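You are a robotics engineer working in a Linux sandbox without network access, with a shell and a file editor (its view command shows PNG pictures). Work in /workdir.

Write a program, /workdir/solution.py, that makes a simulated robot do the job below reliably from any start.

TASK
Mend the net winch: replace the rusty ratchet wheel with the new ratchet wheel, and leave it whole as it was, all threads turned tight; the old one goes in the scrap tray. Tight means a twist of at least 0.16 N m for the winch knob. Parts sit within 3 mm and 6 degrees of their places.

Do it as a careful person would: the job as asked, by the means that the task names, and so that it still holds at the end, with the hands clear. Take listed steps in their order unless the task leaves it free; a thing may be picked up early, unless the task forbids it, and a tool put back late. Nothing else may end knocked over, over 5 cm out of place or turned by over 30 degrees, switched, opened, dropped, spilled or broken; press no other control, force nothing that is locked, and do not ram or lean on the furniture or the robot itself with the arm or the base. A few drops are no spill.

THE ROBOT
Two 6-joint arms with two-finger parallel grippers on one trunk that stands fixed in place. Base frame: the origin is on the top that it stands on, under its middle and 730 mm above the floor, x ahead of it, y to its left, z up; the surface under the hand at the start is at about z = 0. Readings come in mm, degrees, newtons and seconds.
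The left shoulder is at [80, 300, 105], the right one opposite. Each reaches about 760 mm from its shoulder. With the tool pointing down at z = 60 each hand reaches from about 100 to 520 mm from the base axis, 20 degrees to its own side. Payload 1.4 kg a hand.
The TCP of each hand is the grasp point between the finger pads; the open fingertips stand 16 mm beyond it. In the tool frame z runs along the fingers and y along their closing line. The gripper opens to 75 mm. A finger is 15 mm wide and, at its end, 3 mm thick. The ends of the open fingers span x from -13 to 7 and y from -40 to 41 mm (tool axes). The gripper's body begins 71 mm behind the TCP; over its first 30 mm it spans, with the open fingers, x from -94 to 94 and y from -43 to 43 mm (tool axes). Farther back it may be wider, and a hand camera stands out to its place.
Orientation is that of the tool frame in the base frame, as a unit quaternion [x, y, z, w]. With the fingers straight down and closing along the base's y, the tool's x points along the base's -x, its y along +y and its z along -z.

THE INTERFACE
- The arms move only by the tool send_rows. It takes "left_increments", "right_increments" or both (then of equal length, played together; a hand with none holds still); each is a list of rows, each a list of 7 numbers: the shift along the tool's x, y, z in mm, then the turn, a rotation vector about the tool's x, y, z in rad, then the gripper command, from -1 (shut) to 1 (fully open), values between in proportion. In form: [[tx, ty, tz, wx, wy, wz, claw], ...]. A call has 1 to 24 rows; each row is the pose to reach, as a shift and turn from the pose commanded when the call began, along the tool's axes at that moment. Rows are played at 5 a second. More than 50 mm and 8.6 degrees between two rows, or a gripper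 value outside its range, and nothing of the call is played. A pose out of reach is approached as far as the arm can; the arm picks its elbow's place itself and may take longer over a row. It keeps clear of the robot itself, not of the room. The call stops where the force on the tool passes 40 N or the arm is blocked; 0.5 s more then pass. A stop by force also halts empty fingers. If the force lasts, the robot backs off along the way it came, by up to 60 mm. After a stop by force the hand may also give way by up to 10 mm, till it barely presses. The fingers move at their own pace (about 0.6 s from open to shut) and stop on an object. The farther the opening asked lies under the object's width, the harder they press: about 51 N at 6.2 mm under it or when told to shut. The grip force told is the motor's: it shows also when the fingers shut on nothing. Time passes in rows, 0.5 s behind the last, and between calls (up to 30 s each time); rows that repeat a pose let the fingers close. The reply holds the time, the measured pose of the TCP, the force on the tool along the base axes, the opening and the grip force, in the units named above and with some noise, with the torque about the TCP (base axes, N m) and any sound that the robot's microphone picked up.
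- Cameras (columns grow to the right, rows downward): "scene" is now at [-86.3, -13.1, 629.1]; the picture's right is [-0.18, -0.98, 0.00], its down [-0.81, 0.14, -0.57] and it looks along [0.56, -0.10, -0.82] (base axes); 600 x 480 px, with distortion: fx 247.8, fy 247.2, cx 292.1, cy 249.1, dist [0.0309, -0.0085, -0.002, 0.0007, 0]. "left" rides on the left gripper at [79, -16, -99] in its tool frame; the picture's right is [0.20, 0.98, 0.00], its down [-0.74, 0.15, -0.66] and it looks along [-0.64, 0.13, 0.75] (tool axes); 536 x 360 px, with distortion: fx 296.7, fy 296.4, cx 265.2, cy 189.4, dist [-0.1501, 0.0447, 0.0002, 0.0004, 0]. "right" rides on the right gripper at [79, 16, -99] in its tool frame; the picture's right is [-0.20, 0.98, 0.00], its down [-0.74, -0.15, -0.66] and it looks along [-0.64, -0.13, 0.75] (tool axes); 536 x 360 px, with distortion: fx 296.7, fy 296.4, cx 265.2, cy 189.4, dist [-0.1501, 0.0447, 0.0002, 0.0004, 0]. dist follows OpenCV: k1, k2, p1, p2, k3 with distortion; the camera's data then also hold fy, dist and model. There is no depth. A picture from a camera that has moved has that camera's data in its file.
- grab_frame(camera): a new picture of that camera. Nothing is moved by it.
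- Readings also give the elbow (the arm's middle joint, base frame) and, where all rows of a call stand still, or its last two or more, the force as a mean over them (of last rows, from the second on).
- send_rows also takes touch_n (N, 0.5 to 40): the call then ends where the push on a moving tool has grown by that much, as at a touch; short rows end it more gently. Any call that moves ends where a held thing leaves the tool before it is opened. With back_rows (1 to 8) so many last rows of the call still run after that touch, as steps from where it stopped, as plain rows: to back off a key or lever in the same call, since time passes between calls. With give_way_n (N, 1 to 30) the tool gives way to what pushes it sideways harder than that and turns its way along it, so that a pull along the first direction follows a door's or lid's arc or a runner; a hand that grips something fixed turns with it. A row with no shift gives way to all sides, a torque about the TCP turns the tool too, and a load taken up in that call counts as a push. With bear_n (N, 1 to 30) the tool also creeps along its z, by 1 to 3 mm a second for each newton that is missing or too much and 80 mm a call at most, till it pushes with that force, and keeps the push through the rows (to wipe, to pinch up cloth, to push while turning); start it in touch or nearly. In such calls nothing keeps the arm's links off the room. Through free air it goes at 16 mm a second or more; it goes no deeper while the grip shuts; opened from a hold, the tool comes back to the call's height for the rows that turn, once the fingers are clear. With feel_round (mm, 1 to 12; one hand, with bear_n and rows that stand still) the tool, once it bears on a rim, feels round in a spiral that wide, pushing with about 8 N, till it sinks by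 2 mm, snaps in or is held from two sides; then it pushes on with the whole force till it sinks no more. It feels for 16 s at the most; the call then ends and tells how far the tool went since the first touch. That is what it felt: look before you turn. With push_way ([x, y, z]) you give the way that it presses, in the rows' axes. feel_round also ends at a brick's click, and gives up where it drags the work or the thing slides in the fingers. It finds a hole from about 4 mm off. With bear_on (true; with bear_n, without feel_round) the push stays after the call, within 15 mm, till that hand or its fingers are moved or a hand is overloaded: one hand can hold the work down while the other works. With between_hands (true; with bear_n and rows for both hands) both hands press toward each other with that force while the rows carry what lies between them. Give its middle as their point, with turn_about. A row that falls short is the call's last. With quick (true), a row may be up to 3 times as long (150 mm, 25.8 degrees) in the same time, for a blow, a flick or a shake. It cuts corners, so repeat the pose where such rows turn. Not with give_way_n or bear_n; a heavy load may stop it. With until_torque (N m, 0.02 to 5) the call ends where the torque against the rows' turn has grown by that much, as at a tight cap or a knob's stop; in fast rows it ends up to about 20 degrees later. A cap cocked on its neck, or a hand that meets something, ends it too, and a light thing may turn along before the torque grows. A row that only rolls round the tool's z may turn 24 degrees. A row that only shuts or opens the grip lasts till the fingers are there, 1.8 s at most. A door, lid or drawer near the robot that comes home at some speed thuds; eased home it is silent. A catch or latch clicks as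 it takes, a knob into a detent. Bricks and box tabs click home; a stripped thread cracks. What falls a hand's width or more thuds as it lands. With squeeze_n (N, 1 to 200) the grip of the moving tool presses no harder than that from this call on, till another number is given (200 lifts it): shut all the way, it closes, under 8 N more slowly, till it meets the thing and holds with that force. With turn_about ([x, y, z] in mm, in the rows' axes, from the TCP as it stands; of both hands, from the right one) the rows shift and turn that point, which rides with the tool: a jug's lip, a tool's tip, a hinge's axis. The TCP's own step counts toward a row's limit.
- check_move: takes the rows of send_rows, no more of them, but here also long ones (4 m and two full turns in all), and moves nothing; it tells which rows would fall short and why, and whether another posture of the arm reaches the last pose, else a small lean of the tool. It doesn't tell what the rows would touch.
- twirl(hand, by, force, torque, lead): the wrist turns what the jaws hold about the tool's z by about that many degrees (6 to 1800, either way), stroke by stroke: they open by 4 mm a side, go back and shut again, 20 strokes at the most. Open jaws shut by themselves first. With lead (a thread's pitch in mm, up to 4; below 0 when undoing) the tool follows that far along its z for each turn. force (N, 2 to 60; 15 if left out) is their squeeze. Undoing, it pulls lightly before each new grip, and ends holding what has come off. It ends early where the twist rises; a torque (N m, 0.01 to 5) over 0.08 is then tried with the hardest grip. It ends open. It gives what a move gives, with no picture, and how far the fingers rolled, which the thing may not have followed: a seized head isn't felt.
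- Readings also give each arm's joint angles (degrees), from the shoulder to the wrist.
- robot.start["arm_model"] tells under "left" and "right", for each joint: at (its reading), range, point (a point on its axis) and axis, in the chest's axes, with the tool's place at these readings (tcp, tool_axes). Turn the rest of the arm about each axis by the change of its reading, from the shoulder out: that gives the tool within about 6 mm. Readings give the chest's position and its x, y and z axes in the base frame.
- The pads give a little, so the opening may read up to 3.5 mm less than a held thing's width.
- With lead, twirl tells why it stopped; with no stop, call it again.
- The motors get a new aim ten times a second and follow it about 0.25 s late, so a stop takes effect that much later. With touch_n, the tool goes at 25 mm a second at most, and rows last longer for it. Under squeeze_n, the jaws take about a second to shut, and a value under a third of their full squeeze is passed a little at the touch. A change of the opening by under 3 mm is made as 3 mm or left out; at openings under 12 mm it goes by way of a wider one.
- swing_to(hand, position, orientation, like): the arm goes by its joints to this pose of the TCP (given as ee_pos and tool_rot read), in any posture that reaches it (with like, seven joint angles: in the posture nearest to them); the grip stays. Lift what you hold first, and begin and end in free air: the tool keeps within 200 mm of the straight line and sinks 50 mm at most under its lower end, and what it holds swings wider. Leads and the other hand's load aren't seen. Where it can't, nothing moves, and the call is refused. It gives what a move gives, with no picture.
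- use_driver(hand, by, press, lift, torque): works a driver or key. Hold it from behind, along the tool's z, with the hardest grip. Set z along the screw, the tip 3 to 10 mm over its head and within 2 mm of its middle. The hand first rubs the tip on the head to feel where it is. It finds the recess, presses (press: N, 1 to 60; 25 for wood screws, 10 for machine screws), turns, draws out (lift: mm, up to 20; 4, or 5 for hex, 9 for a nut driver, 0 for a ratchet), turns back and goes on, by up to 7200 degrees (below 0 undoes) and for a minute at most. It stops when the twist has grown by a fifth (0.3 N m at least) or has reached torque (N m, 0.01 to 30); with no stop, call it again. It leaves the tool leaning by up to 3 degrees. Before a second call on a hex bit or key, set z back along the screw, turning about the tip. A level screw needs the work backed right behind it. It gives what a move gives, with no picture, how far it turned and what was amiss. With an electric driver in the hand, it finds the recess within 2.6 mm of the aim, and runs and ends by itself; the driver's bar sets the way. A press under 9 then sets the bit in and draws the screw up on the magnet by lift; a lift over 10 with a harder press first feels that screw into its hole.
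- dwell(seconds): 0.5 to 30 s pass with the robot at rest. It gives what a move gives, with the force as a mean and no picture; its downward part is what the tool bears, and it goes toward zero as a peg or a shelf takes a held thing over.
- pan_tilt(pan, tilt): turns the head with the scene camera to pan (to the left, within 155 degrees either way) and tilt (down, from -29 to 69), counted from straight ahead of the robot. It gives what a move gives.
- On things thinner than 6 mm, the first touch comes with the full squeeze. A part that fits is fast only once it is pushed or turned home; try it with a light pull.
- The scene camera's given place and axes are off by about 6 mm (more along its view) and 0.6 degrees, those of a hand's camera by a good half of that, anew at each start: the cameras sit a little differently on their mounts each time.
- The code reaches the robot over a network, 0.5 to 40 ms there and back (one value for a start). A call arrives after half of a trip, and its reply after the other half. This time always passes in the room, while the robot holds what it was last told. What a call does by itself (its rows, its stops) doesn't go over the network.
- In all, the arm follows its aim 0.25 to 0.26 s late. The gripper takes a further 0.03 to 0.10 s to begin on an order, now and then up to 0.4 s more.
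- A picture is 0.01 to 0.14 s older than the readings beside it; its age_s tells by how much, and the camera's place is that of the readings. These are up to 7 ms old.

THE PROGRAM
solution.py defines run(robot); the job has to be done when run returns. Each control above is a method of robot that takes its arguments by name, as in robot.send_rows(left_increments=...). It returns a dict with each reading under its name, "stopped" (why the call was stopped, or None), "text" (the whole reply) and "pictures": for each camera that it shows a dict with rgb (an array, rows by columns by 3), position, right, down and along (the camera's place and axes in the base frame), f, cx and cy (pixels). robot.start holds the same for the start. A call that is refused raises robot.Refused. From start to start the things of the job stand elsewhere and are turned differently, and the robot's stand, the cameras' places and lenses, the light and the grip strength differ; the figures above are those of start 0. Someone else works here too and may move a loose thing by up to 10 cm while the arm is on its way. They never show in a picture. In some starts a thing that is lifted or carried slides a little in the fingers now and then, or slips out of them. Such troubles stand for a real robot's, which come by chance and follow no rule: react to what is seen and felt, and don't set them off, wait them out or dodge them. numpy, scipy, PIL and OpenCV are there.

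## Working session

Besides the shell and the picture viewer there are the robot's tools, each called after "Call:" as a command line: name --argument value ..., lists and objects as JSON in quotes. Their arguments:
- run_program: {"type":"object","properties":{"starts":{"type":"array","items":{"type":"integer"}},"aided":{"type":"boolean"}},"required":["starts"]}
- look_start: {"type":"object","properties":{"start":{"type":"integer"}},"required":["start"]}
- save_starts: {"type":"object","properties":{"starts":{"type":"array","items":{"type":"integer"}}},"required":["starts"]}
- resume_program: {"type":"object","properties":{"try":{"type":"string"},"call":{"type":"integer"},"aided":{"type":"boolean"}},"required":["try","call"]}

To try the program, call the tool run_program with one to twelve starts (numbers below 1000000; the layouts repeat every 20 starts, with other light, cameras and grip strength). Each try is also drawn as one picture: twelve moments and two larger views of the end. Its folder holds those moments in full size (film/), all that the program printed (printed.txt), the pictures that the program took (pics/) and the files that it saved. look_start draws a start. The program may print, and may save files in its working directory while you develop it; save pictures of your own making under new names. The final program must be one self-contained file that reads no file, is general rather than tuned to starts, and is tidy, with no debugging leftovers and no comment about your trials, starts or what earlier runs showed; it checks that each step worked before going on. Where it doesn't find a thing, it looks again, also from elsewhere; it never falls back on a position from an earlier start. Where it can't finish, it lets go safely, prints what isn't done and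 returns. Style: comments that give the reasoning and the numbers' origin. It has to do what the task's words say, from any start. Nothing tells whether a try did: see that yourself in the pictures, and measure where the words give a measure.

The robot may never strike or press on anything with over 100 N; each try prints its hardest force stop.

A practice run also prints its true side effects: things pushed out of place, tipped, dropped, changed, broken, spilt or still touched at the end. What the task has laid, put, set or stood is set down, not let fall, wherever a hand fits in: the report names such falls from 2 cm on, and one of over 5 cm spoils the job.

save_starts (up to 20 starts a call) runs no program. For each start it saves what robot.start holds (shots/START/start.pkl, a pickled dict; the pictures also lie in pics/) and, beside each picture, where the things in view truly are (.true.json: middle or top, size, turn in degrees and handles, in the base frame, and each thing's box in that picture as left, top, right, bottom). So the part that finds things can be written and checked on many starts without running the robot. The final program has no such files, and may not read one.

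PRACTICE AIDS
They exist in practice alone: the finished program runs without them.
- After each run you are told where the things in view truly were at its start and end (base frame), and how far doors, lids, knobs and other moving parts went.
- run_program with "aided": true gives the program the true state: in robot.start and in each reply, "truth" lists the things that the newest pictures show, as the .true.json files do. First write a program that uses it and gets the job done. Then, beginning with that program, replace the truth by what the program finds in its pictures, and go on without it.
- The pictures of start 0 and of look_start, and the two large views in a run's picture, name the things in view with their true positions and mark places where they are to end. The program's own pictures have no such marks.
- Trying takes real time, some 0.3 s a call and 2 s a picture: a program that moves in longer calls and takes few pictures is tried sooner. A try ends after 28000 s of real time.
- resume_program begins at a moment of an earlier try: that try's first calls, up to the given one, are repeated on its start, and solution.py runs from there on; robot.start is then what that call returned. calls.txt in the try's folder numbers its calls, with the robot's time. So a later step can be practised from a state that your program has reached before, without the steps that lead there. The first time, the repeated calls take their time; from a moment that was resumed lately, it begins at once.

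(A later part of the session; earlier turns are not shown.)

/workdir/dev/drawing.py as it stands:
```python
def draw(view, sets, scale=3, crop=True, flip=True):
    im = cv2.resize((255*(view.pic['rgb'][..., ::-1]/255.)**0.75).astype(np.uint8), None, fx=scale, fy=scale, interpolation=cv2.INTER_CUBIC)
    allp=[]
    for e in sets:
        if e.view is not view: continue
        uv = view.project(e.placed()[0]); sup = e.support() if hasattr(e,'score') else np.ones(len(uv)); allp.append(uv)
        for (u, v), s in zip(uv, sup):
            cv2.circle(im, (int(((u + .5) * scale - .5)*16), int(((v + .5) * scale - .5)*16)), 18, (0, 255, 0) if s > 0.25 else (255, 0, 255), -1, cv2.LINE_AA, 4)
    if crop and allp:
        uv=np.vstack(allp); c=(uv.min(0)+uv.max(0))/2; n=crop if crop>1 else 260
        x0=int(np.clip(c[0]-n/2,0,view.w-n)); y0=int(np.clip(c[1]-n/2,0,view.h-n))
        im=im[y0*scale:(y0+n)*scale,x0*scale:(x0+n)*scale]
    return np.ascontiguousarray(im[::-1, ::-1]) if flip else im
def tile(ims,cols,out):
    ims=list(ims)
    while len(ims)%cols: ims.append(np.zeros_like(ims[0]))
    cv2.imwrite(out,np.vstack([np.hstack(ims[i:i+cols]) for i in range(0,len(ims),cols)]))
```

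```bash
cd /workdir && cat src/4_arm.py
```

```text
# ---------------------------------------------------------------- the arms

JOINTS = [0, 1, 3, 4, 5, 6]  # of the seven readings, the third is a dummy
# Measured on free moves: degrees by which each joint trails its aim, and N mm it takes per radian of that.
FRICTION = np.array([0.35, 0.65, 0.7, 0.75, 0.5, 0.55])
STIFFNESS = np.array([80.0, 80, 80, 10, 10, 10]) * 1000
# Expected errors of the readings: the joints' zeros, their bending (degrees per 100 mm of lever), a shift
# of the whole arm against the bench as the scene camera saw it, and a shift of the tool on the wrist.
ERRORS = np.array([1.5, 1.2, 1.5, 4, 2.5, 2.5, 0, 0.1, 0.15, 0.5, 0.5, 0, 9, 9, 5, 1.5, 1.5, 2])
# What may change from look to look through the joints' play.
DRIFT = np.array([0.08, 0.1, 0.1, 0.25, 0.25, 0.25, 0, 0, 0, 0, 0, 0, 0.3, 0.3, 0.3, 0, 0, 0])


def pointing(yaw, tilt):
    """Tool axes with the fingers tilted outward along a heading and closing level."""
    return rz(yaw) @ rotvec([0, np.radians(180 - tilt), 0])


class Kinematics:
    """The arm as its readings have it."""

    def __init__(self, start, side):
        model = {key: np.array(value) for key, value in start['arm_model'][side].items()}
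        chest, axes = np.array(start['chest position']), np.array(start['chest axes'])
        self.at, self.limits = model['at'][JOINTS], model['range'][JOINTS]
        self.points, self.axes = chest + model['point'][JOINTS] @ axes, unit(model['axis'][JOINTS] @ axes)
        self.tcp, self.R = chest + model['tcp'] @ axes, Rotation.from_matrix((model['tool_axes'] @ axes).T).as_matrix()
        self.camera = np.array([86, 16 if side == 'right' else -16, -104])  # the middle of its housing, in tool axes

    def chain(self, q):
        """A point on each joint's axis, those axes, and the tool's place and axes."""
        R, t, points, axes = np.eye(3), np.zeros(3), [], []
        for point, axis, turn in zip(self.points, self.axes, rotvec(self.axes * np.radians(q - self.at)[:, None])):
            points.append(R @ point + t)
            axes.append(R @ axis)
            t, R = t + R @ (point - turn @ point), R @ turn
        return np.array(points), np.array(axes), R @ self.tcp + t, R @ self.R

    def forward(self, q):
        """Tool place, tool axes and the Jacobian (per radian)."""
        points, axes, p, R = self.chain(q)
        return p, R, np.vstack([np.cross(axes, p - points).T, axes.T])

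    def step(self, a, b):
        """How far the tool shifts and turns between two postures."""
        (p0, R0, _), (p1, R1, _) = self.forward(a), self.forward(b)
        return np.linalg.norm(p1 - p0), np.degrees(np.linalg.norm(logrot(R0.T @ R1)))

    def inverse(self, p, R, q):
        """Joint angles near q for a tool pose, and the Jacobian there; None if there are none."""
        scale = np.array([1, 1, 1, 200, 200, 200])
        for _ in range(20):
            p1, R1, J = self.forward(q)
            error, A = scale * np.r_[p - p1, logrot(R @ R1.T)], scale[:, None] * J
            if np.linalg.norm(error) < 0.02:
                return q, J
            step = np.linalg.solve(A.T @ A + 4 * np.eye(6), A.T @ error)
            q = q + np.degrees(step * min(1, 0.5 / np.abs(step).max()))
        return None

    def margin(self, q):
        """Degrees to the nearest end of a joint or, if fewer, mm till the camera is stopped short of the shoulder."""
        points, _, p, R = self.chain(q)
        room = np.linalg.norm(p + R @ self.camera - points[1]) - 64
        return min((q - self.limits[:, 0]).min(), (self.limits[:, 1] - q).min(), room)


class Hand:
    """An arm, moved by joint aims. Poses given to it are true ones: a Kalman filter learns from each look
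    how the readings err, and the aims lead by the joints' friction and by the sag under a load."""

    def __init__(self, robot, side):
        self.robot, self.side, self.mirror = robot, side, 1 if side == 'right' else -1
        self.kin = Kinematics(robot.start, side)
        self.errors, self.looks = np.zeros(len(ERRORS)), 0
        self.sag, self.drag, self.way = np.zeros(6), FRICTION.copy(), np.zeros(6)
        self.claw, self.load, self.span, self.tool = 1.0, None, 0.0, Pose()
        self.read(robot.start)
        self.aim, self.home = self.q.copy(), self.q.copy()
        # Degrees at the joints come with only millimetres at the fingertips: a shift of the arm offsets them.
        mix = np.eye(len(ERRORS))
        mix[12:15, :12] = -self.sensitivity()[:3, :12]
        self.unsure = mix @ np.diag(ERRORS ** 2) @ mix.T
        self.camera = camera_pose(robot.start['pictures'][side])
        self.camera.ride_on(self.tool)
        self.told_mount, self.told_axes = self.camera.p, self.camera.R
        self.view = View(robot.start['pictures'][side], self.camera)
        self.find_camera(self.view)

    def find_camera(self, view):
        """The camera sits some millimetres off its told place; the outline of the fingers shows by how much."""
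        steps = np.arange(-12, 12.1, 1.5)
        shifts = grid(steps, steps, 1.4 * steps)
        scores = search(view, [self.body], [self.body], shifts @ self.camera.world()[1].T, px=10)
        self.camera.p = self.camera.p - self.camera.R @ shifts[scores.argmax()]
        fit([(view, self.body)], [self.body], {self.camera: doubt(5, 0.2)}, reaches=(6, 4, 3))

    def true_pose(self, q):
        e = self.errors
        lever = self.kin.forward(q + e[:6])[2][2] / 100
        p, R, J = self.kin.forward(q + e[:6] + e[6:12] * lever)
        return p + e[12:15] + R @ e[15:], R, J

    def solve(self, tip, R, near=None, margin=3.0):
        """Joint readings that truly put the fingertips there, with that margin to the arm's limits; or None."""
        e = self.errors
        if near is None:
            roll = wrap(self.bearing(tip) - heading(R[:, 1]) + 90)
            near = self.home + [self.mirror * self.bearing(tip), -20, 30, -20, 0, self.mirror * roll]
        found = self.kin.inverse(tip - R @ (TIP + e[15:]) - e[12:15], R, near + e[:6])
        if found is not None:
            q = found[0] - e[:6] - e[6:12] * found[1][2] / 100
            if self.kin.margin(q) >= margin:
                return q
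        return None

    def read(self, reply):
        self.opening, self.torque, angles, p, quaternion = (
            np.array(reply[f'{self.side}_{name}'])
            for name in ('opening', 'wrist_torque', 'joint angles', 'ee_pos', 'tool_rot'))
        self.q, self.body = angles[JOINTS], Body(hand_shape(self.opening, self.mirror), self.tool)
        self.refine(p, Rotation.from_quat(quaternion).as_matrix())

    def refine(self, p, R):
        """The tool's pose is told more finely than the joint angles."""
        exact = self.kin.inverse(p, R, self.q)
        self.q = self.q if exact is None else exact[0]
        self.update()

    def update(self):
        self.tool.p, self.tool.R, self.J = self.true_pose(self.q)

    def sensitivity(self):
        """How the true tool pose changes with each of the errors."""
        J = np.radians(self.J)
        return np.hstack([J, J * self.J[2] / 100, np.eye(6, 3), np.eye(6, 3) @ self.tool.R])

    def before_look(self):
        """Covariance of the tool's pose as it is known without the coming picture."""
        self.unsure = self.unsure + np.diag(DRIFT ** 2)
        H = self.sensitivity()
        return H @ self.unsure @ H.T

    def after_look(self, covariance):
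        """Learn from the tool pose that a fit has left behind."""
        p, R, H = self.tool.p, self.tool.R, self.sensitivity()
        before = H @ self.unsure @ H.T
        gain = self.unsure @ H.T @ np.linalg.inv(before)
        for _ in range(3):
            p1, R1, _ = self.true_pose(self.q)
            self.errors = self.errors + gain @ np.r_[p - p1, logrot(R @ R1.T)]
        self.unsure = self.unsure - gain @ (before - covariance) @ gain.T
        self.looks += 1

    def links(self):
        """Upper arm and forearm as rods, which hide things from the cameras."""
        points, rods = self.kin.chain(self.q)[0], []
        for a, b, radius in ((points[0] * [1, 1, 0], points[1], 50), (points[1], points[2], 42),
                             (points[2], points[3], 62), (points[3], points[5], 45)):
            z = unit(b - a)
            x = unit(np.cross(z, [0.3, 1, 0.2]))
            rod = Round(radius, -20, np.linalg.norm(b - a) + 30, 'steel', weight=0)
            rods.append(Body([rod], Pose(a, np.c_[x, np.cross(z, x), z])))
        return rods

    def balls(self, q, load=np.zeros((0, 4))):
        """Middles and radii of balls round the hand, its load, the wrist's motor and the forearm."""
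        p, R, _ = self.true_pose(q)
        balls = np.vstack([hand_balls(self.opening if len(load) else 75, self.mirror), load])
        joints, _, told, axes = self.kin.chain(q)
        motor = joints[4] + 0.55 * (joints[4] - told - axes @ WRIST)  # it stands out along the fifth axis
        return (np.vstack([balls[:, :3] @ R.T + p, motor, np.linspace(joints[2], joints[3], 4)]),
                np.r_[balls[:, 3], 48, [55] * 4])

    def distance(self, p):
        return apart(p, self.kin.points[0])

    def bearing(self, p):
        return heading(p - self.kin.points[0])

    def tip(self):
        return self.tool.p + self.tool.R @ TIP

    def carrying_to(self, p, yaw):
        """Fingertip place and tool axes that stand the load upright with its foot at p."""
        R = rz(yaw) @ self.load.pose.R.T
        return p + R @ (TIP - self.load.pose.p), R

    def line(self, *stops, pace=25.0, start=None):
        """Joint path on straight lines through the stops (fingertip place, tool axes), pace mm a row."""
        path = [self.q if start is None else start]
        p0, R0, _ = self.true_pose(path[0])
        p0 = p0 + R0 @ TIP
        for p1, R1 in stops:
            w = logrot(R0.T @ R1)
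            n = int(max(np.linalg.norm(p1 - p0) / pace, np.degrees(np.linalg.norm(w)) / min(7.0, pace / 2))) + 1
            for k in np.arange(1, n + 1) / n:
                path.append(self.solve(p0 + k * (p1 - p0), R0 @ rotvec(k * w), path[-1], margin=0))
                if path[-1] is None:
                    raise Trouble(f'the {self.side} hand cannot reach {np.round(p1)}')
            p0, R0 = p1, R1
        return path[1:]

    def rows(self, steps):
        p0, R0, _ = self.kin.forward(self.aim)
        poses = [(*self.kin.forward(q)[:2], claw) for q, claw in steps]
        return {self.side + '_increments': [np.r_[(p - p0) @ R0, logrot(R0.T @ R), c].tolist() for p, R, c in poses]}

    def allows(self, path, onward):
        """Whether the robot would follow this path, and go on to a few more postures, without meeting itself."""
        some = path[::-(len(path) // 20 + 1)][::-1] + list(onward)
        try:
            return 'short' not in self.robot.check_move(**self.rows([(q, self.claw) for q in some]))['text']
        except self.robot.Refused:
            return False

    def split(self, a, b, limit):
        """The step between two postures, halved till each piece is within that share of a row's limits."""
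        mm, degrees = self.kin.step(a, b)
        if max(mm / 50, degrees / 8.6) < limit:
            return [b]
        return self.split(a, (a + b) / 2, limit) + self.split((a + b) / 2, b, limit)

    def send(self, aims, claws=None, **options):
        """Play joint aims as rows; False if the robot stopped them or fell short."""
        limit, steps, last = 2.97 if options.get('quick') else 0.99, [], self.aim
        for aim, claw in zip(aims, claws or [self.claw] * len(aims)):
            aim = np.clip(aim, self.kin.limits[:, 0] + 0.3, self.kin.limits[:, 1] - 0.3)
            steps += [(q, claw) for q in self.split(last, aim, limit)]
            last = aim
        for first in range(0, len(steps), 24):
            reply = self.robot.send_rows(**self.rows(steps[first:first + 24]), **options)
            self.aim, self.claw = steps[first:first + 24][-1]
            self.read(reply)
            if reply['stopped'] or any('out of reach' in key for key in reply):
                self.anchor()
                return False
        return True

    def anchor(self):
        """Rows count from the commanded pose, which a call that ends early leaves unknown: command one outright."""
        self.aim, self.way = self.q + self.strain(self.q, (0, 0, 0)), np.zeros(6)
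        p, R, _ = self.kin.forward(self.aim)
        try:
            self.read(self.robot.swing_to(hand=self.side, position=p.tolist(), like=np.insert(self.aim, 2, 0).tolist(),
                                          orientation=Rotation.from_matrix(R).as_quat().tolist()))
        except self.robot.Refused:
            self.aim = self.q.copy()

    def strain(self, q, push):
        """Degrees by which the aims must lie beyond q to carry the load and push with that force."""
        _, R, J = self.kin.forward(q + self.errors[:6])
        wrench = np.r_[push, np.cross(R @ TIP, push)].astype(float)
        if self.holds():
            lift, pose = self.load.weight * UP, self.load.pose
            wrench += np.r_[lift, np.cross(R @ (pose.p + pose.R @ self.load.centre), lift)]
        return self.sag + np.degrees(J.T @ wrench / STIFFNESS)

    def lead(self, path, push=(0, 0, 0), start=None):
        """Aims that run ahead of the path by each joint's friction."""
        aims, turned = [], self.q if start is None else start
        for q in path:
            moved = np.abs(q - turned) > 0.1
            self.way, turned = np.where(moved, np.sign(q - turned), self.way), np.where(moved, q, turned)
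            aims.append(q + self.strain(q, push) + self.way * self.drag)
        return aims

    def follow(self, path, free=True, push=(0, 0, 0), **options):
        """Run along a joint path. In free air, what it misses the end by trims the sag and the friction."""
        before, aims = self.q, self.lead(path, push)
        done = self.send(aims + aims[-1:], **options)
        if done and free:
            miss = np.clip(path[-1] - self.q, -1.5, 1.5) * (np.abs(self.q - before) > 0.4)
            self.sag = self.sag + 0.35 * miss
            self.drag = np.clip(self.drag + 0.15 * self.way * miss, 0.5 * FRICTION, 2 * FRICTION)
        return done

    def move(self, *stops, pace=25.0, **options):
        return self.follow(self.line(*stops, pace=pace), **options)

    def nudge(self, tip, R, point=TIP, height=1.0):
        """One small step that brings a point of the tool closer to where that pose has it.

        A joint that starts to move jumps by some 0.15 degrees, so of all choices of joints to move
        the one is taken that is likely to end best; height is the weight of an error in height.
        """
        p, R1, J = self.true_pose(self.q)
        J[:3] += np.cross(J[3:].T, R1 @ point).T
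        scale = np.array([1, 1, height, 30, 30, 25])
        error = scale * np.r_[tip + R @ (point - TIP) - p - R1 @ point, logrot(R @ R1.T)]
        J, choices = np.radians(J) * scale[:, None], []
        for use in grid(*[(False, True)] * 6)[1:]:
            step = np.zeros(6)
            step[use] = np.linalg.lstsq(J[:, use], error, rcond=None)[0]
            choices.append((np.sum((error - J @ step) ** 2) + np.sum((0.15 * J[:, use]) ** 2), step))
        step = min(choices, key=lambda choice: choice[0])[1]
        way = np.sign(step)
        fresh = self.q + step + self.strain(self.q, (0, 0, 0)) + way * self.drag
        further = np.where(way == self.way, self.aim + 0.7 * step, fresh)
        aim = np.where(way == 0, self.aim, way * np.maximum(way * fresh, way * further))
        self.way = np.where(way == 0, self.way, way)
        self.send([aim, aim])

    def settle(self, tip, R):
        """Nudge the fingertips on to a pose. Friction leaves them up to 5 mm off; False if more holds them back."""
        for _ in range(3):
            if 1.6 < np.linalg.norm(self.tip() - tip) < 9:
                self.nudge(tip, R)
        return np.linalg.norm(self.tip() - tip) < 5

    def hinge(self, tip, R, openings):
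        """Move to a pose while the fingers go evenly from one opening to another."""
        aims = self.lead(self.line((tip, R), pace=4))
        claws = [claw_for(opening) for opening in np.linspace(*openings, len(aims))]
        self.send([self.aim] * 2 + aims, claws[:1] * 2 + claws)

    def release(self):
        """Aim at where the arm is, so that it neither pushes nor springs away; then open the fingers."""
        self.way, aim = np.zeros(6), self.q + self.strain(self.q, (0, 0, 0))
        if not self.send([aim] * 3, [self.claw, self.claw, 1.0]):
            self.send([self.aim])

    def holds(self):
        return self.load and self.opening > self.span - 4

    def check_hold(self):
        if self.load and not self.holds():
            self.load.fallen = True
            raise Slipped(f'the {self.load.name} has slipped from the {self.side} hand')

    def shut(self):
        self.send([self.aim] * 2, [-1.0] * 2)

    def picture(self):
        pic = self.robot.grab_frame(camera=self.side)['pictures'][self.side]
        told = camera_pose(pic)  # newer than the last readings: the arm creeps on a little
        R = told.R @ self.told_axes.T
        self.refine(told.p - R @ self.told_mount, R)
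        self.view = View(pic, self.camera)
        return self.view


def claw_for(opening):
    return float(np.clip(opening / 37.5 - 1, -1, 1))
```

```bash
cd /workdir && cat src/5_bench.py
```

```text
# ---------------------------------------------------------------- where things are

SEEN = 0.25  # support from which a fit is trusted: right ones get 0.3 to 0.8, wrong ones under 0.15
STEP = 4.0  # of the overhead map
MAP = np.stack(np.meshgrid(np.arange(60, 540, STEP), np.arange(-560, 460, STEP), [0.0], indexing='ij'), -1)[:, :, 0]


def mean_over(values, shown, inner, outer):
    """Mean of a map's values over a ring round each cell, and the share of that ring that shows."""
    steps = np.arange(-int(outer / STEP), int(outer / STEP) + 1) * STEP
    radius = np.hypot(*np.meshgrid(steps, steps))
    ring = ((radius >= inner) & (radius <= outer)).astype(float)
    total, count = (cv2.filter2D(x * shown, -1, ring, borderType=cv2.BORDER_CONSTANT) for x in (1.0 * values, 1.0))
    return total / np.maximum(count, 1), np.abs(count) / ring.sum()


class Bench:
    """The hands and the things. The scene camera tells roughly where a thing is, the hand cameras exactly."""

    def __init__(self, robot):
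        self.robot = robot
        self.hands = Hand(robot, 'left'), Hand(robot, 'right')
        self.table = Body([Prism(rect(-300, 1200, -1200, 1200), -20, 0, 'wood', weight=0)], Pose())
        self.board = Body([Prism(rect(-150, 150, -330, 330), BOARD_TOP - 0.1, BOARD_TOP, 'board')], Pose())
        self.plate = Part('winch', plate_shape(), 90, 360)
        self.tray = Part('scrap tray', tray_shape(), 62, 90)
        # Tilts of 25 degrees and more keep the gripper's body off the shaft's top while it holds a low part.
        wheel = dict(radius=40, period=90, seat=35, width=21, low=9.5, depth=6, tilts=(27, 33, 38), weight=2.0)
        self.old = Part('rusty wheel', wheel_shape('rust', 'rust'), centre=(0, 0, 5), **wheel)
        self.new = Part('new wheel', wheel_shape('steel', 'bright'), centre=(0, 0, 5), **wheel)
        self.drum = Part('drum', drum_shape(), 27.5, 360, seat=41, bore=17, width=54, low=22, depth=13,
                         tilts=(36, 42, 30), weight=5.4, centre=(8, 0, 45))
        self.crank = Part('crank', crank_shape(), 23, 360, seat=54.3)
        self.knob = Part('knob', knob_shape(), 17.5, 0, seat=115, width=35, low=4.5, depth=5,
                         tilts=(12, 18, 24, 30), weight=0.2, centre=(0, 0, 7))
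        self.parts = self.plate, self.tray, self.old, self.new, self.drum, self.crank, self.knob

    def known(self):
        return [part for part in self.parts if part.place]

    def other(self, hand):
        return self.hands[hand is self.hands[0]]

    def riding(self, pose):
        """The parts that move with a pose."""
        return [part for part in self.known() if pose in part.pose.chain()]

    def scene(self):
        return [self.table, self.board, *self.known(), *[b for hand in self.hands for b in (hand.body, *hand.links())]]

    def in_tray(self, p):
        return self.tray.place and np.all(np.abs((p - self.tray.at()) @ self.tray.pose.R)[:2] < 45)

    def floor(self, p):
        """Height of what lies under a point: the tray's floor, the plate, the board or the table."""
        if self.in_tray(p):
            return self.tray.at()[2] + TRAY_FLOOR
        if self.plate.place and np.all(np.abs((p - self.plate.at()) @ self.plate.pose.R - [20, 0, 0])[:2] < [80, 50]):
            return PLATE_TOP
        return BOARD_TOP if self.inset(p) > 0 else 0.0

    def inset(self, p):
        """How far points lie inside the board's outline."""
        return ([150, 330] - np.abs((p - self.board.at()) @ self.board.pose.R)[..., :2]).min(-1)

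    def in_reach(self, p):
        """Whether points lie on the board or close by. Behind it stands a leaflet with pictures of the parts."""
        return (self.inset(p) > -70) & (p[..., 0] < self.board.at()[0] + 165)

    def seat(self, part, yaw=0.0, z=None):
        """Note that a part is on the winch, at that yaw from the plate's; in its seat unless a height is given."""
        part.pose.parent, part.place = (self.drum if part is self.crank else self.plate).pose, 'winch'
        part.pose.p, part.pose.R, part.fallen = (part.seat if z is None else z) * UP, rz(yaw), False

    def seated(self, part):
        return part.place == 'winch' and part is not self.knob and abs(part.pose.p[2] - part.seat) < 3

    def keyed(self):
        """The parts on the winch whose turn counts: the new wheel, and the drum with its crank."""
        return [part for part in (self.new, self.drum) if part.place == 'winch']

    def askew(self):
        """Degrees by which each of those is turned from how it belongs."""
        return np.array([wrap(part.yaw() - self.plate.yaw(), part.period) for part in self.keyed()])

    def stand(self, part, p, yaw, upturned=False):
        """Note that a part stands loose at p."""
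        part.place = None
        z = 0.0 if part is self.plate else self.floor(p) + upturned * part.height
        part.pose.p, part.pose.R = np.r_[p[:2], z], rz(yaw) @ rotvec([upturned * np.pi, 0, 0])
        part.pose.parent, part.place = None, 'loose'

    # ------------------------------------------------------------ the scene camera

    def overview(self):
        pic = self.robot.grab_frame(camera='scene')['pictures']['scene']
        return View(pic, camera_pose(pic))

    def find_board(self, view):
        """Search for the board's outline over all of the table that both arms can work on."""
        self.board.pose.p, best = np.array([310.0, -60, 0]), (0, None, 0)
        shifts, scene = square(240, 5), [self.table, self.board]
        shifts = shifts[np.abs(shifts[:, 0]) <= 90]
        for yaw in range(-12, 13, 2):
            self.board.pose.R = rz(yaw)
            scores = search(view, [self.board], scene, shifts, px=12, width=2.5)
            best = max(best, (scores.max(), scores.argmax(), yaw), key=lambda b: b[0])
        self.board.pose.p, self.board.pose.R = self.board.pose.p + shifts[best[1]], rz(best[2])
        sets, _ = fit([(view, self.board)], self.scene(), {self.board.pose: doubt((20, 20, 0.01), (0.01, 0.01, 5))})
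        return support(sets, self.board) > SEEN

    def suspects(self, view, part):
        """Up to three places, the likeliest first, where a blob of the part's colour and size is to be seen."""
        X = MAP + (BOARD_TOP + min(part.height / 2, 15)) * UP
        uv, rays = view.project(X), (X - view.eye()).reshape(-1, 3)
        logs = np.log(view.sample(uv) + 10)
        chroma = logs - logs.mean(-1, keepdims=True)
        others = [body for body in self.scene()[2:] if body not in self.riding(part.pose)]
        hidden = (cast(others, view.eye(), unit(rays))[1] >= 0).reshape(X.shape[:2])
        shown = view.inside(uv) & ~cv2.dilate(hidden.astype(np.uint8), np.ones((5, 5))).astype(bool)
        inset = self.inset(X)
        board = np.median(logs[shown & (inset > 15)], axis=0)
        # Hues are taken against the board's, which cancels the colour cast.
        chroma -= board - board.mean()
        if part is self.plate:
            like = chroma[..., 2] - chroma[..., 0] > 0.3
        elif part is self.tray:
            like = chroma[..., 0] - chroma[..., 1] > 0.7
        else:
            # Neither board nor wood, nor the blend of the two along the board's edge.
            wood = np.median(chroma[shown & (inset < -10) & (inset > -40)], axis=0)
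            blend = np.where(inset > 8, 0, np.clip(chroma @ wood / (wood @ wood), np.where(inset < -8, 0.7, 0), 1.4))
            odd = np.linalg.norm(chroma - blend[..., None] * wood, axis=-1)
            shade = np.where(inset > 8, np.abs((logs - board).mean(-1)), 0)
            like = np.clip((np.hypot(odd, 0.12 * shade) - 0.025) / 0.03, 0, 1)
        inside, share = mean_over(like, shown, 0, 0.9 * part.radius)
        score = (inside - 0.7 * mean_over(like, shown, 1.3 * part.radius, 1.7 * part.radius)[0]) * share ** 0.3
        score[~self.in_reach(X)] = 0
        places = []
        while len(places) < 3 and score.max() > 0.25:
            places.append(MAP[np.unravel_index(score.argmax(), score.shape)])
            score[apart(MAP, places[-1]) < 2 * part.radius] = 0
        return places

    def scan(self, view, part, reach, yaws):
        """Shift and turn a part to where its edges match the picture best; returns how well they do."""
        bodies, scene, start, best = self.riding(part.pose), self.scene(), part.pose.R, (-1, None, None)
        pixel = np.linalg.norm(part.at() - view.eye()) / view.f
        step = max(1.2 * pixel, reach / 30)
        shifts = square(reach, step)
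        shifts = shifts[self.in_reach(part.at() + shifts) | (np.abs(shifts).sum(1) == 0)]
        for yaw in yaws:
            part.pose.R = start @ rz(yaw)
            scores = search(view, bodies, scene, shifts, px=5, width=max(1.5, 0.7 * step / pixel))
            best = max(best, (scores.max(), shifts[scores.argmax()], part.pose.R), key=lambda b: b[0])
        part.pose.p, part.pose.R = part.pose.p + best[1], best[2]
        return best[0]

    def spot(self, view, part, not_at=()):
        """Find a loose part in a picture of the scene camera: by its colour, then by its edges."""
        before, part.place = (part.pose.p, part.pose.R), None
        for place in self.suspects(view, part):
            if any(apart(place, p) < 25 for p in not_at):
                continue
            self.stand(part, place, part.yaw())
            self.scan(view, part, part.radius, [0])
            if part.period:
                self.scan(view, part, 6, np.arange(0, part.period, 4))
            bodies, free = self.riding(part.pose), {part.pose: doubt((8, 8, 0.01), (0.01, 0.01, 8))}
            sets, _ = fit([(view, body) for body in bodies], self.scene(), free, reaches=(5, 4, 3))
            if support(sets, *bodies) > SEEN and self.in_reach(part.at()):
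                return True
        (part.pose.p, part.pose.R), part.place = before, None
        return False

    def survey(self):
        """Find the board, the winch and the tray; the head turns if they are not all in view."""
        for part in (self.old, self.drum, self.crank, self.knob):
            self.seat(part)
        for pan in (None, 0, 20, -20):
            if pan is not None:
                self.robot.pan_tilt(pan=pan, tilt=56)
            view = self.overview()
            if self.find_board(view) and self.spot(view, self.plate) and self.spot(view, self.tray):
                self.spot(view, self.new)  # an arm may hide it for now
                return
        raise Trouble('the winch, its board or the tray is not to be seen')

    # ------------------------------------------------------------ the hand cameras

    def align(self, hand, view, covariance):
        """Turn the hand's estimate about its camera till the winch lies roughly where the picture has it."""
        eye, axes = view.pose.world()
        to = self.plate.at() + 60 * UP - eye
        J = np.c_[np.eye(3), np.cross(np.eye(3), eye + to - hand.tool.p).T]
        reach = np.clip(3 * np.sqrt(np.trace(J @ covariance @ J.T)), 6, 60)
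        shifts = square(reach, 1.5) @ axes.T
        shift = shifts[search(view, self.riding(self.plate.pose), self.scene(), shifts).argmax()]
        turn = rotvec(np.cross(unit(to + shift), unit(to)))
        hand.tool.p, hand.tool.R = eye + turn @ (hand.tool.p - eye), turn @ hand.tool.R

    def slide(self, hand, view):
        """Shift and turn the load between the pads to where its edges match best."""
        pose, best = hand.load.pose, (-1, None, None)
        shifts, start = square(16, 1.0)[:, [0, 2, 1]], pose.R
        for turn in np.radians(np.arange(-15, 16, 5)):
            pose.R = rotvec([0, turn, 0]) @ start
            scores = search(view, self.riding(hand.tool), self.scene(), shifts @ hand.tool.R.T, width=2)
            best = max(best, (scores.max(), shifts[scores.argmax()], pose.R), key=lambda b: b[0])
        pose.p, pose.R = pose.p + best[1], best[2]

    def freedom(self, part):
        """How far a part may be from where it is thought to be."""
        if part is self.plate:
            return doubt((0.7, 0.7, 0.01), (0.01, 0.01, 0.5))  # it stands loose and is easily nudged
        if part.place == 'hand':
            return doubt((2.5, 0.7, 2.5), (1.5, 3, 1.5))
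        if part is self.crank:
            return doubt((0.4, 0.4, 0.15), (0.2, 0.2, 0.001))  # the drum is round: its yaw is the crank's
        if part.place == 'winch':
            return doubt((0.4, 0.4, 0.15 if self.seated(part) else 2), (0.2, 0.2, 3))  # the play of bores and squares
        return doubt(10, 10) if part.leans() else doubt((10, 10, 0.3), (0.1, 0.1, 10))

    def look(self, *hands, seek=None):
        """Fit the models to new pictures of those hands' cameras, and return the parts that were seen.

        It corrects the hands' poses, the winch if it is in view, the hands' loads and the part sought.
        """
        views = {hand: hand.picture() for hand in hands}
        free = {hand.tool: hand.before_look() for hand in hands}
        marks = self.plate.at() + np.outer([60, 100 if self.drum.place == 'winch' else 60], UP)
        facing = [hand for hand, view in views.items() if view.inside(view.project(marks), 20).any()
                  and np.linalg.norm(marks[0] - view.eye()) < 420]  # farther off, its edges blur together
        heads = [self.plate] * bool(facing) + [hand.load for hand in hands if hand.load]
        if seek and seek.place == 'loose' and seek not in heads:
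            heads.append(seek)
        groups = {head: self.riding(head.pose) for head in heads}
        parts = [part for group in groups.values() for part in group]
        free.update({part.pose: self.freedom(part) for part in parts})
        before = {pose: (pose.p, pose.R) for pose in free}
        expected = dict(before)
        for part in parts:
            if part.place == 'winch':
                z = part.seat if self.seated(part) else part.pose.p[2]
                expected[part.pose] = z * UP, rz(heading(part.pose.R[:, 0]))
        targets = [(view, part) for hand, view in views.items() for part in parts
                   if hand in facing or part not in groups.get(self.plate, ())]
        for hand in facing:
            self.align(hand, views[hand], free[hand.tool])
        missing = [head for head in heads if head is seek]
        # What is not found near its place is sought as far off as someone may have moved it.
        for reach in (25, 115):
            for head in missing:
                head.pose.p, head.pose.R = before[head.pose]
                if head.place == 'hand':
                    holder = next(hand for hand in hands if hand.load is head)
                    self.slide(holder, views[holder])
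                elif head is self.plate:
                    self.sweep(views[facing[0]], head, reach)
                    free[head.pose] = doubt((10, 10, 0.01), (0.01, 0.01, 10))
                else:
                    self.sweep(views[hands[0]], head, reach)
                    free[head.pose] = self.freedom(head)
                expected[head.pose] = head.pose.p, head.pose.R
            rough = missing or min(hand.looks for hand in hands) < 2
            sets, after = fit(targets, self.scene(), free, (12, 8, 5, 3) if rough else (7, 4, 3), expected)
            # It takes more to believe that the whole winch has moved.
            missing = [head for head in heads
                       if support(sets, *groups[head]) < SEEN * (1.4 if head is self.plate and reach > 50 else 1)]
            if not missing:
                break
        for pose in (part.pose for head in missing for part in groups[head]):
            pose.p, pose.R = before[pose]
        for hand in hands:
            if any(head not in missing and head.place != 'hand' for head in heads):
                hand.after_look(after[hand.tool])
            hand.update()
        found = [part for head in heads if head not in missing for part in groups[head]]
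        return {part for part in found if support(sets, part) > SEEN * 0.8}

    def sweep(self, view, part, reach):
        """Search a hand camera's picture for a loose part within that reach, and find how it is turned."""
        yaw = part.yaw()
        if part.fallen:
            self.match_fallen(view, part, reach)
        else:
            self.match(view, part, reach)
        if not part.leans():
            self.stand(part, part.at(), part.yaw(), part.upturned())
        turn = (part.yaw() - yaw) * np.sign(part.pose.R[2, 2])
        part.pose.R = part.pose.R @ rz(wrap(turn, part.period or 360) - turn)

    def match(self, view, part, reach):
        wheel = part in (self.old, self.new)
        self.scan(view, part, reach, (0, 7.5, 15) if wheel else [0])
        if wheel:
            # The teeth look the same every 22.5 degrees; once they are matched, the hub alone decides.
            self.scan(view, part, 4, np.arange(-10, 11, 2.5))
            free = self.freedom(part) if part.leans() else doubt((5, 5, 2), (1, 1, 5))
            fit([(view, part)], self.scene(), {part.pose: free}, reaches=(5, 3))
            self.scan(view, part, 0, np.arange(0, 90, 22.5))
        elif part.period:
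            near = reach < 50 and not part.fallen or part is self.plate
            self.scan(view, part, 4, np.arange(-30, 31, 5) if near else np.arange(0, part.period, 5))

    def match_fallen(self, view, part, reach):
        """Try the part flat and leaning every way, a wheel also upturned, and keep the best fit of the likeliest."""
        pose, p, yaw, bodies = part.pose, part.at(), part.yaw(), self.riding(part.pose)
        tries, best = [(1.0, pose.p, pose.R)], (0, pose.p, pose.R)

        def rated(score):
            # Seen edge-on, a part would match any straight edge; lying flat, it has less freedom to match by chance.
            facing = unit(view.eye() - pose.p) @ pose.R[:, 2] * np.sign(pose.R[2, 2])
            return score * (facing > 0.25) * (1 if part.leans() else 1.15), pose.p, pose.R

        leans = [(0, 0), *grid(np.radians([13, 26, 39]), np.arange(0, 360, 30))]
        for upturned, (lean, way) in product({False, part in (self.old, self.new)}, leans):
            self.stand(part, p, yaw, upturned)
            pose.p, pose.R = pose.p + part.radius * np.sin(lean) * UP, rotvec(lean * ahead(way)) @ pose.R
            tries.append(rated(self.scan(view, part, max(reach, 75), [0])))
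        for _, pose.p, pose.R in sorted(tries, key=lambda t: -t[0])[:8]:
            self.match(view, part, 8)
            sets, _ = fit([(view, body) for body in bodies], self.scene(), {pose: self.freedom(part)})
            best = max(best, rated(support(sets, *bodies)), key=lambda b: b[0])
        _, pose.p, pose.R = best

    def look_at_turns(self, hand):
        """A look at the winch after its parts may have been turned by up to 10 degrees."""
        self.look(hand)
        for part in self.keyed():
            self.scan(hand.view, part, 0, np.arange(-10, 11, 2))
        return self.look(hand)

    def on_shaft(self, hand, part):
        """Whether a part that was let fall hangs on the shaft; if so, its height and yaw are noted."""
        last, yaw, part.place = part.at(), part.yaw() - self.plate.yaw(), None
        self.look(hand)
        view, best, heights = hand.view, (-1, 0, 0), np.arange(part.seat, SHAFT_TOP)
        for turn in np.arange(-45, 46, 3) if part.period else [0]:
            self.seat(part, yaw + turn)
            scores = search(view, self.riding(part.pose), self.scene(), np.outer(heights - part.seat, UP))
            best = max(best, (scores.max(), yaw + turn, heights[scores.argmax()]))
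        self.seat(part, *best[1:])
        if part in self.look(hand):
            return True
        self.stand(part, last, yaw + self.plate.yaw())
        part.fallen = True
        return False
```

```bash
cd /workdir && cat dev/r_fresh.py dev/r_316.py dev/build.sh dev/final.sh && sed -n 1,200p dev/mock.py && cat dev/mc_near.py
```

```text
def fresh(robot, start, loose):
    """A Job for a resumed moment of a try that left no checkpoint."""
    now, robot.start = robot.start, pickle.load(open('/workdir/shots/%d/start.pkl' % start, 'rb'))
    job = Job(robot); b = job.bench; pic = robot.start['pictures']['scene']
    b.overview = lambda: View(pic, camera_pose(pic)); b.survey(); del b.overview
    for h in b.hands: h.read(now); h.claw = claw_for(h.opening); h.anchor()
    for name, (x, y, yaw) in loose.items(): b.stand(getattr(b, name), np.array([x, y, 0.]), yaw)
    return job
def main(robot):
    job = fresh(robot, 316, dict(knob=(411, -182, 0), drum=(441, 59, -55), old=(291, -5, 0))); b = job.bench; b.old.fallen = True
    job.free_hands(); job.get_bearings(b.hands[0]); job.locate(b.old); job.achieve(b.old, 'tray')
    for h in b.hands: job.retire(h)
#!/bin/bash
cd /workdir; (cat src/[1-9]_*.py; echo; echo "run_job = run"; cat dev/hooks.py dev/full.py "$@") > solution.py; python3 -m py_compile solution.py
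#!/bin/bash
cd /workdir; cat src/[1-9]_*.py > solution.py; python3 -m py_compile solution.py
# kinematic dry run: ideal arms with joint friction, no pictures
exec(open('/workdir/dev/lib.py').read())
import traceback
class Mock:
    class Refused(Exception): pass
    def __init__(s,st):
        s.start=st; s.kin={k:Kinematics(st,k) for k in ('left','right')}; s.t=0; s.n=0; s.pics=0
        s.q={k:np.array(st[k+'_joint angles'])[JOINTS] for k in s.kin}; s.aim=None; s.open={k:75. for k in s.kin}; s.worst=(99,)
    def send_rows(s,quick=False,**kw):
        s.n+=1; s.t+=0.5
        for k in s.kin:
            rows=kw.get(k+'_increments')
            if rows is None: continue
            h=s.job.bench.hands[k=='right']; kin=s.kin[k]; p0,R0,_=kin.forward(h.aim); aim=h.aim; lp,lR=p0,R0
            assert 1<=len(rows)<=24
            room=Room(s.job.bench,h,[p for p in (s.job.bench.known()) if p in s.ignore()])
            for r in rows:
                p,R=p0+R0@r[:3],R0@rotvec(r[3:6]); m=3 if quick else 1
                assert np.linalg.norm(p-lp)<=50*m and np.degrees(np.linalg.norm(logrot(lR.T@R)))<=8.6*m,'row too long'
                lp,lR=p,R; aim=kin.inverse(p,R,aim)[0]; a=aim-h.strain(s.q[k],0*UP)+h.sag
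                s.q[k]=np.clip(s.q[k],a-FRICTION,a+FRICTION); s.t+=0.2
                o=37.5*(r[6]+1); s.open[k]=max(o,s.part.width)
                c=room.clearance(s.q[k]); s.worst=min(s.worst,(round(float(c),1),s.n,k,s.part.name,''.join(f.name[:6]+'>' for f in traceback.extract_stack()[-7:-2])))
        out={'stopped':None}
        for k,kin in s.kin.items():
            p,R,_=kin.forward(s.q[k]); q=np.zeros(7); q[JOINTS]=s.q[k]
            out.update({k+'_ee_pos':p,k+'_tool_rot':Rotation.from_matrix(R).as_quat(),k+'_joint angles':q,k+'_opening':s.open[k],k+'_force':[0,0,0],k+'_wrist_torque':[0,0,0]})
        return out
    def ignore(s):
        names={f.name for f in traceback.extract_stack()}; B=s.job.bench
        if 'travel' in names: return []
        return B.riding(s.part.pose)+(B.riding(B.plate.pose) if names&{'take_off','put_on'} or s.part.place=='winch' else [])
    def check_move(s,**kw):
        (k,rows),=kw.items(); h=s.job.bench.hands[k[0]=='r']; p0,R0,_=h.kin.forward(h.aim)
        for r in rows:
            c=p0+R0@r[:3]+R0@rotvec(r[3:6])@[86,16*h.mirror,-104]
            if np.linalg.norm(c-(h.kin.points[0]*[1,1,0]+20*ahead(h.bearing(c))+105*UP))<63: return {'text':'short'}
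        return {'text':'every row is in reach'}
def layout(s):
    T={}
    for c in ('left','right','scene'): T.update({t['name']:t for t in json.load(open(f'/workdir/shots/{s}/pics/000_{c}.true.json'))['things']})
    if 'scrap tray' not in T: T['scrap tray']=dict(centre=T['winch scrap']['top'],yaw=T['winch scrap']['yaw'])
    return {k:(np.array(T[n]['centre'],float),T[m]['yaw']) for k,n,m in (('plate','winch knob','winch plate'),('tray','scrap tray','scrap tray'),('new','new ratchet wheel','new ratchet wheel'),('board','winch repair board','winch repair board'))}
def dry(s,L,verbose=False,victim=None,rng=None):
    st=pickle.load(open(f'/workdir/shots/{s}/start.pkl','rb')); rb=Mock(st); job=rb.job=Job(rb); B=job.bench; notes=[]; moved=[]
    def survey():
        B.board.pose.p,B.board.pose.R=L['board'][0]*[1,1,0],rz(L['board'][1]+90)
        for p in (B.old,B.drum,B.crank,B.knob): B.seat(p)
        for k in ('plate','tray','new'): B.stand(getattr(B,k),*L[k])
    def look(*hands,seek=None):
        for h in hands: h.looks+=1; rb.pics+=1
        if victim and seek is getattr(B,victim) and not moved and seek.place=='loose' and (rb.goal=='winch' or victim=='tray'):
            p0=seek.at()
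            for _ in range(200):
                B.stand(seek,p0+rng.uniform(60,100)*ahead(rng.uniform(0,360)),seek.yaw())
                mine=np.vstack([b.cloud() for b in B.riding(seek.pose)]); rest=np.vstack([b.cloud() for b in B.known() if b not in B.riding(seek.pose) and b.place!='hand'])
                if cdist(mine[:,:2],rest[:,:2]).min()>15 and B.inset(seek.at())>seek.radius*0.5 and not (victim!='tray' and B.in_tray(seek.at())): break
            else: B.stand(seek,p0,seek.yaw())
            moved.append(seek.at()); notes.append('MOVED %s yaw %.0f'%(seek.at()[:2].round(),seek.yaw()))
        if len(hands)==2: notes.append('eyes%.0f'%abs(wrap(heading(hands[0].tool.R[:,1])-heading(hands[1].tool.R[:,1]))))
        return set(B.known())
    B.survey,B.look,B.look_at_turns=survey,look,look
    lower=job.lower
    def low(hand,p,yaw): hand.move(hand.carrying_to(p,yaw),pace=7,free=False); return p[2]
    job.lower=low; job.tighten=lambda g: True
    carry=job.carry
    def c(part,goal):
        rb.part=part; rb.goal=goal; t=rb.t; carry(part,goal); g=job.grip
        notes.append('| %s>%s %s t%d %s %.0fs'%(part.name[:4],goal[0],g.hand.side[0].upper(),g.tilt,part.at()[:2].round().astype(int) if goal=='aside' else '',rb.t-t))
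    job.carry=c; B.on_shaft=lambda hand,part: part.place=='winch'; t0=time.time(); rb.part=B.knob
    try: job.work(list(range(6))); [job.retire(h) for h in B.hands]; res='ok'
    except Trouble as e:
        res='FAIL '+str(e)
        if verbose: traceback.print_exc()
    last=None; out=[]
    for n in notes:
        if n!=last: out.append(n)
        last=n
    if victim and res=='ok' and rb.worst[0]>-2: return True
    print(s,victim,res,'%.0fs %d calls %d pics cpu %.0f'%(rb.t,rb.n,rb.pics,time.time()-t0),rb.worst,'\n    ',' '.join(out),flush=True)
    return res=='ok'
if __name__=='__main__':
    for s in map(int,sys.argv[1:] or range(20)): dry(s,layout(s),len(sys.argv)>1)
# whole step for a part that someone has put in an awkward place
exec(open('/workdir/dev/mock.py').read().split("if __name__")[0])
import io, contextlib
which = sys.argv[1]; rng = np.random.default_rng(0); N = OK = 0
for s in map(int, sys.argv[2:]):
    st = pickle.load(open(f'/workdir/shots/{s}/start.pkl', 'rb')); L = layout(s)
    for trial in range(5):
        rb = Mock(st); job = rb.job = Job(rb); B = job.bench; part = rb.part = getattr(B, which)
        B.board.pose.p, B.board.pose.R = L['board'][0] * [1, 1, 0], rz(L['board'][1] + 90)
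        for k in ('plate', 'tray'): B.stand(getattr(B, k), *L[k])
        for p in dict(knob=(B.new, B.drum, B.crank), new=(), drum=(B.new,))[which]: B.seat(p)
        rest = np.vstack([b.cloud() for b in B.known()]); shaft = B.plate.at()
        for _ in range(150):
            p = shaft + rng.uniform(60, 200) * ahead(rng.uniform(0, 360)); part.place = None
            if B.floor(p) != BOARD_TOP or cdist([p[:2]], rest[:, :2]).min() < part.radius + 8: continue
            B.stand(part, p, rng.uniform(0, 90))
            if next(job.planner.grips(part, 'winch'), None) is None: break
        else: continue
        def look(*hands, seek=None):
            for h in hands: h.looks += 1
            return set(B.known())
        B.look = B.look_at_turns = look; B.on_shaft = lambda hand, part: part.place == 'winch'
        def low(hand, p, yaw): hand.move(hand.carrying_to(p, yaw), pace=7, free=False); return p[2]
        job.lower = low; job.screw_on = lambda g: True; out = io.StringIO(); N += 1; t0 = time.time()
        try:
            with contextlib.redirect_stdout(out): job.achieve(part, 'winch')
            OK += 1; res = 'ok'
        except Trouble as e: res = 'FAIL %s' % e
        if res != 'ok' or out.getvalue() or rb.worst[0] < -3: print(s, (p - shaft).round(), p.round(), res, rb.worst, out.getvalue().count('\n'), out.getvalue()[:70].strip(), '%.0fs' % (time.time() - t0), flush=True)
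print(which, OK, 'of', N)
```

```bash
cd /workdir && ls runs/035_start316 runs/035_start316/pics runs/035_start316/film; ls shots | tr '\n' ' '
```

```text
runs/035_start316:
calls.txt
ck_018_achieve.pkl
dbg_0009_look0.jpg
dbg_0014_look0.jpg
dbg_0015_look0.jpg
dbg_0018_look0.jpg
dbg_0021_look0.jpg
dbg_0022_look0.jpg
dbg_0023_look0.jpg
dbg_0024_look0.jpg
dbg_0025_look0.jpg
dbg_0026_look0.jpg
dbg_0027_look0.jpg
film
film.png
log.pkl
pics
printed.txt
solution.py
trace.txt

runs/035_start316/film:
00_0s.png
01_21s.png
02_34s.png
03_54s.png
04_68s.png
05_88s.png
06_102s.png
07_123s.png
08_139s.png
09_167s.png
10_192s.png
11_236s.png

runs/035_start316/pics:
116_left.json
116_left.png
122_right.json
122_right.png
123_right.json
123_right.png
126_right.json
126_right.png
130_right.json
130_right.png
131_right.json
131_right.png
133_right.json
133_right.png
134_right.json
134_right.png
136_right.json
136_right.png
137_right.json
137_right.png
139_right.json
139_right.png
0 1 10 11 12 13 14 15 16 17 18 19 2 3 316 317 4 5 6 7 8 9 
```

View /workdir/runs/035_start316/pics/130_right.png

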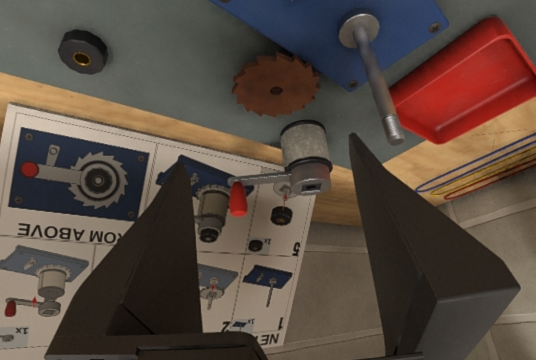

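```bash
cd /workdir && cat dev/lib.py dev/full.py | head -120
```

```text
import glob,pickle,sys,time,os,json
for f in sorted(glob.glob('/workdir/src/[1-9]_*.py')): exec(compile(open(f).read(),f,'exec'))
exec(open('/workdir/dev/drawing.py').read())
np.set_printoptions(suppress=True,linewidth=220,precision=2)

# ---------------- logging wrappers ----------------
TRUE = {'winch': 'winch plate', 'scrap tray': 'scrap tray', 'rusty wheel': 'rusty ratchet wheel', 'new wheel': 'new ratchet wheel',
        'drum': 'strap drum', 'crank': 'winch crank', 'knob': 'winch knob'}
MID = {'winch': (20, 0, 71), 'scrap tray': (0, 0, 14), 'rusty wheel': (0, 0, 10.4), 'new wheel': (0, 0, 10.4), 'drum': (0, 0, 36.6),
       'crank': (35, 0, 21.2), 'knob': (0, 0, 7)}
DEPTH = [0]
def say(*a): print('[%3d %3.0fs]' % (SPY.n, SPY.clock), ' ' * DEPTH[0], *a, flush=True)
def v(x, n=1): return '(' + ' '.join('%.*f' % (n, k) for k in np.ravel(x)) + ')'
def state(part):
    p, R = part.pose.world(); t = tr(TRUE[part.name])
    s = '%s %s/%.1f/%.1f' % (part.name[:5], v(p), part.yaw(), lean_of(R))
    if t: s += ' T-est %s/%.0f/%s' % (v(np.array(t['centre']) - p - R @ MID[part.name]), wrap(t['yaw'] - part.yaw(), part.period or 360), t['tilt'])
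    return s
def nice(a):
    if isinstance(a, Part): return a.name
    if isinstance(a, Hand): return a.side
    if isinstance(a, Grip): return 'Grip(%s %s off %.0f tilt %.0f)' % (a.hand.side, a.part.name, a.offset, a.tilt)
    if isinstance(a, np.ndarray): return v(a) if a.size < 4 else '.'
    if isinstance(a, float): return '%.1f' % a
    if isinstance(a, (tuple, list)): return '[%s]' % ','.join(map(nice, a[:3]))
    return str(a)
def traced(cls, name, ck=False):
    inner = getattr(cls, name)
    def outer(self, *a, **k):
        if ck:
            SPY.args = a; checkpoint((self, a), '%03d_%s' % (SPY.n, name))
        say(name, *map(nice, a), *['%s=%s' % (x, nice(y)) for x, y in k.items()])
        DEPTH[0] += 1
        try: return inner(self, *a, **k)
        except Trouble as e:
            say('!!', name, type(e).__name__, e); raise
        finally: DEPTH[0] -= 1
    setattr(cls, name, outer)
for name in dir(Job):
    if not name.startswith('_') and callable(getattr(Job, name)) and name not in ('off_centre', 'turning', 'fingers_yaw', 'regrip', 'check_knob', 'work', 'knob_height', 'hold', 'travel_to_any', 'in_line', 'lies_at'):
        traced(Job, name, ck=name in ('achieve', 'put_on', 'take_off', 'set_down', 'slide_home', 'screw_on', 'tighten', 'inspect'))
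_fit = fit
def fit(*a, **k):
    global LAST
    out = _fit(*a, **k); LAST = out[0]
    return out
_look = Bench.look
def look(self, *hands, **k):
    before = [(h.tip(), h.tool.R) for h in hands]; t0 = time.process_time()
    seen = _look(self, *hands, **k)
    bodies = list(dict.fromkeys(e.body for e in LAST))
    say('LOOK', *['%s d%s r%s' % (h.side[0], v(h.tip() - p), v(np.degrees(logrot(h.tool.R @ R.T)))) for h, (p, R) in zip(hands, before)],
        ' '.join('%s%s:%.2f' % ('' if b in seen else '~', b.name[:5], support(LAST, b)) for b in bodies), 'cpu %.1f' % (time.process_time() - t0))
    for b in bodies:
        if b in (self.plate, k.get('seek')) or b.place == 'hand' and b is not self.crank or b is self.knob or b in (self.crank, self.new) and self.new.place == 'winch' and any(f.name in ('look_at_turns', 'screw_on') for f in traceback.extract_stack()): say('       ', state(b))
    for i, view in enumerate(dict.fromkeys(e.view for e in LAST)): snap('look%d' % i, view, LAST)
    return seen
Bench.look = look
_spot = Bench.spot
def spot(self, view, part, *a, **k):
    ok = _spot(self, view, part, *a, **k); say('SPOT', ok, state(part))
    return ok
Bench.spot = spot
_send = Hand.send
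def send(self, aims, *a, **k):
    ok = _send(self, aims, *a, **k)
    who = [f.name for f in traceback.extract_stack()[-4:-1] if f.name not in ('follow', 'outer')][-1]
    say('.', who, self.side[0], 'tip', v(self.tip()), 'aim-q', v(self.aim - self.q), 'F', v(SPY.last[self.side + '_force'], 0), 'T', v(self.torque, 2), 'o %.1f' % self.opening,
        state(self.load) if self.load else '')
    return ok
Hand.send = send
STEPS = lambda b: [(b.knob, 'aside'), (b.drum, 'aside'), (b.old, 'tray'), (b.new, 'winch'), (b.drum, 'winch'), (b.knob, 'winch')]
def resume(path):
    job, args = restore(path)
    H = globals()['Hand']; globals()['Hand'] = lambda *a: None
    fresh = Bench(None); globals()['Hand'] = H
    for a, b in zip(job.bench.parts, fresh.parts):
        a.__dict__.update({k: v for k, v in b.__dict__.items() if k not in ('pose', 'place')})
    for h in job.bench.hands: h.body = Body(hand_shape(h.opening, h.mirror), h.tool)
    return job, args
def steps(job, first, last=6):
    for part, goal in STEPS(job.bench)[first:last]:
        checkpoint((job, (part, goal)), '%03d_step' % SPY.n)
        job.carry(part, goal)
    checkpoint((job, ()), '%03d_end' % SPY.n)
```

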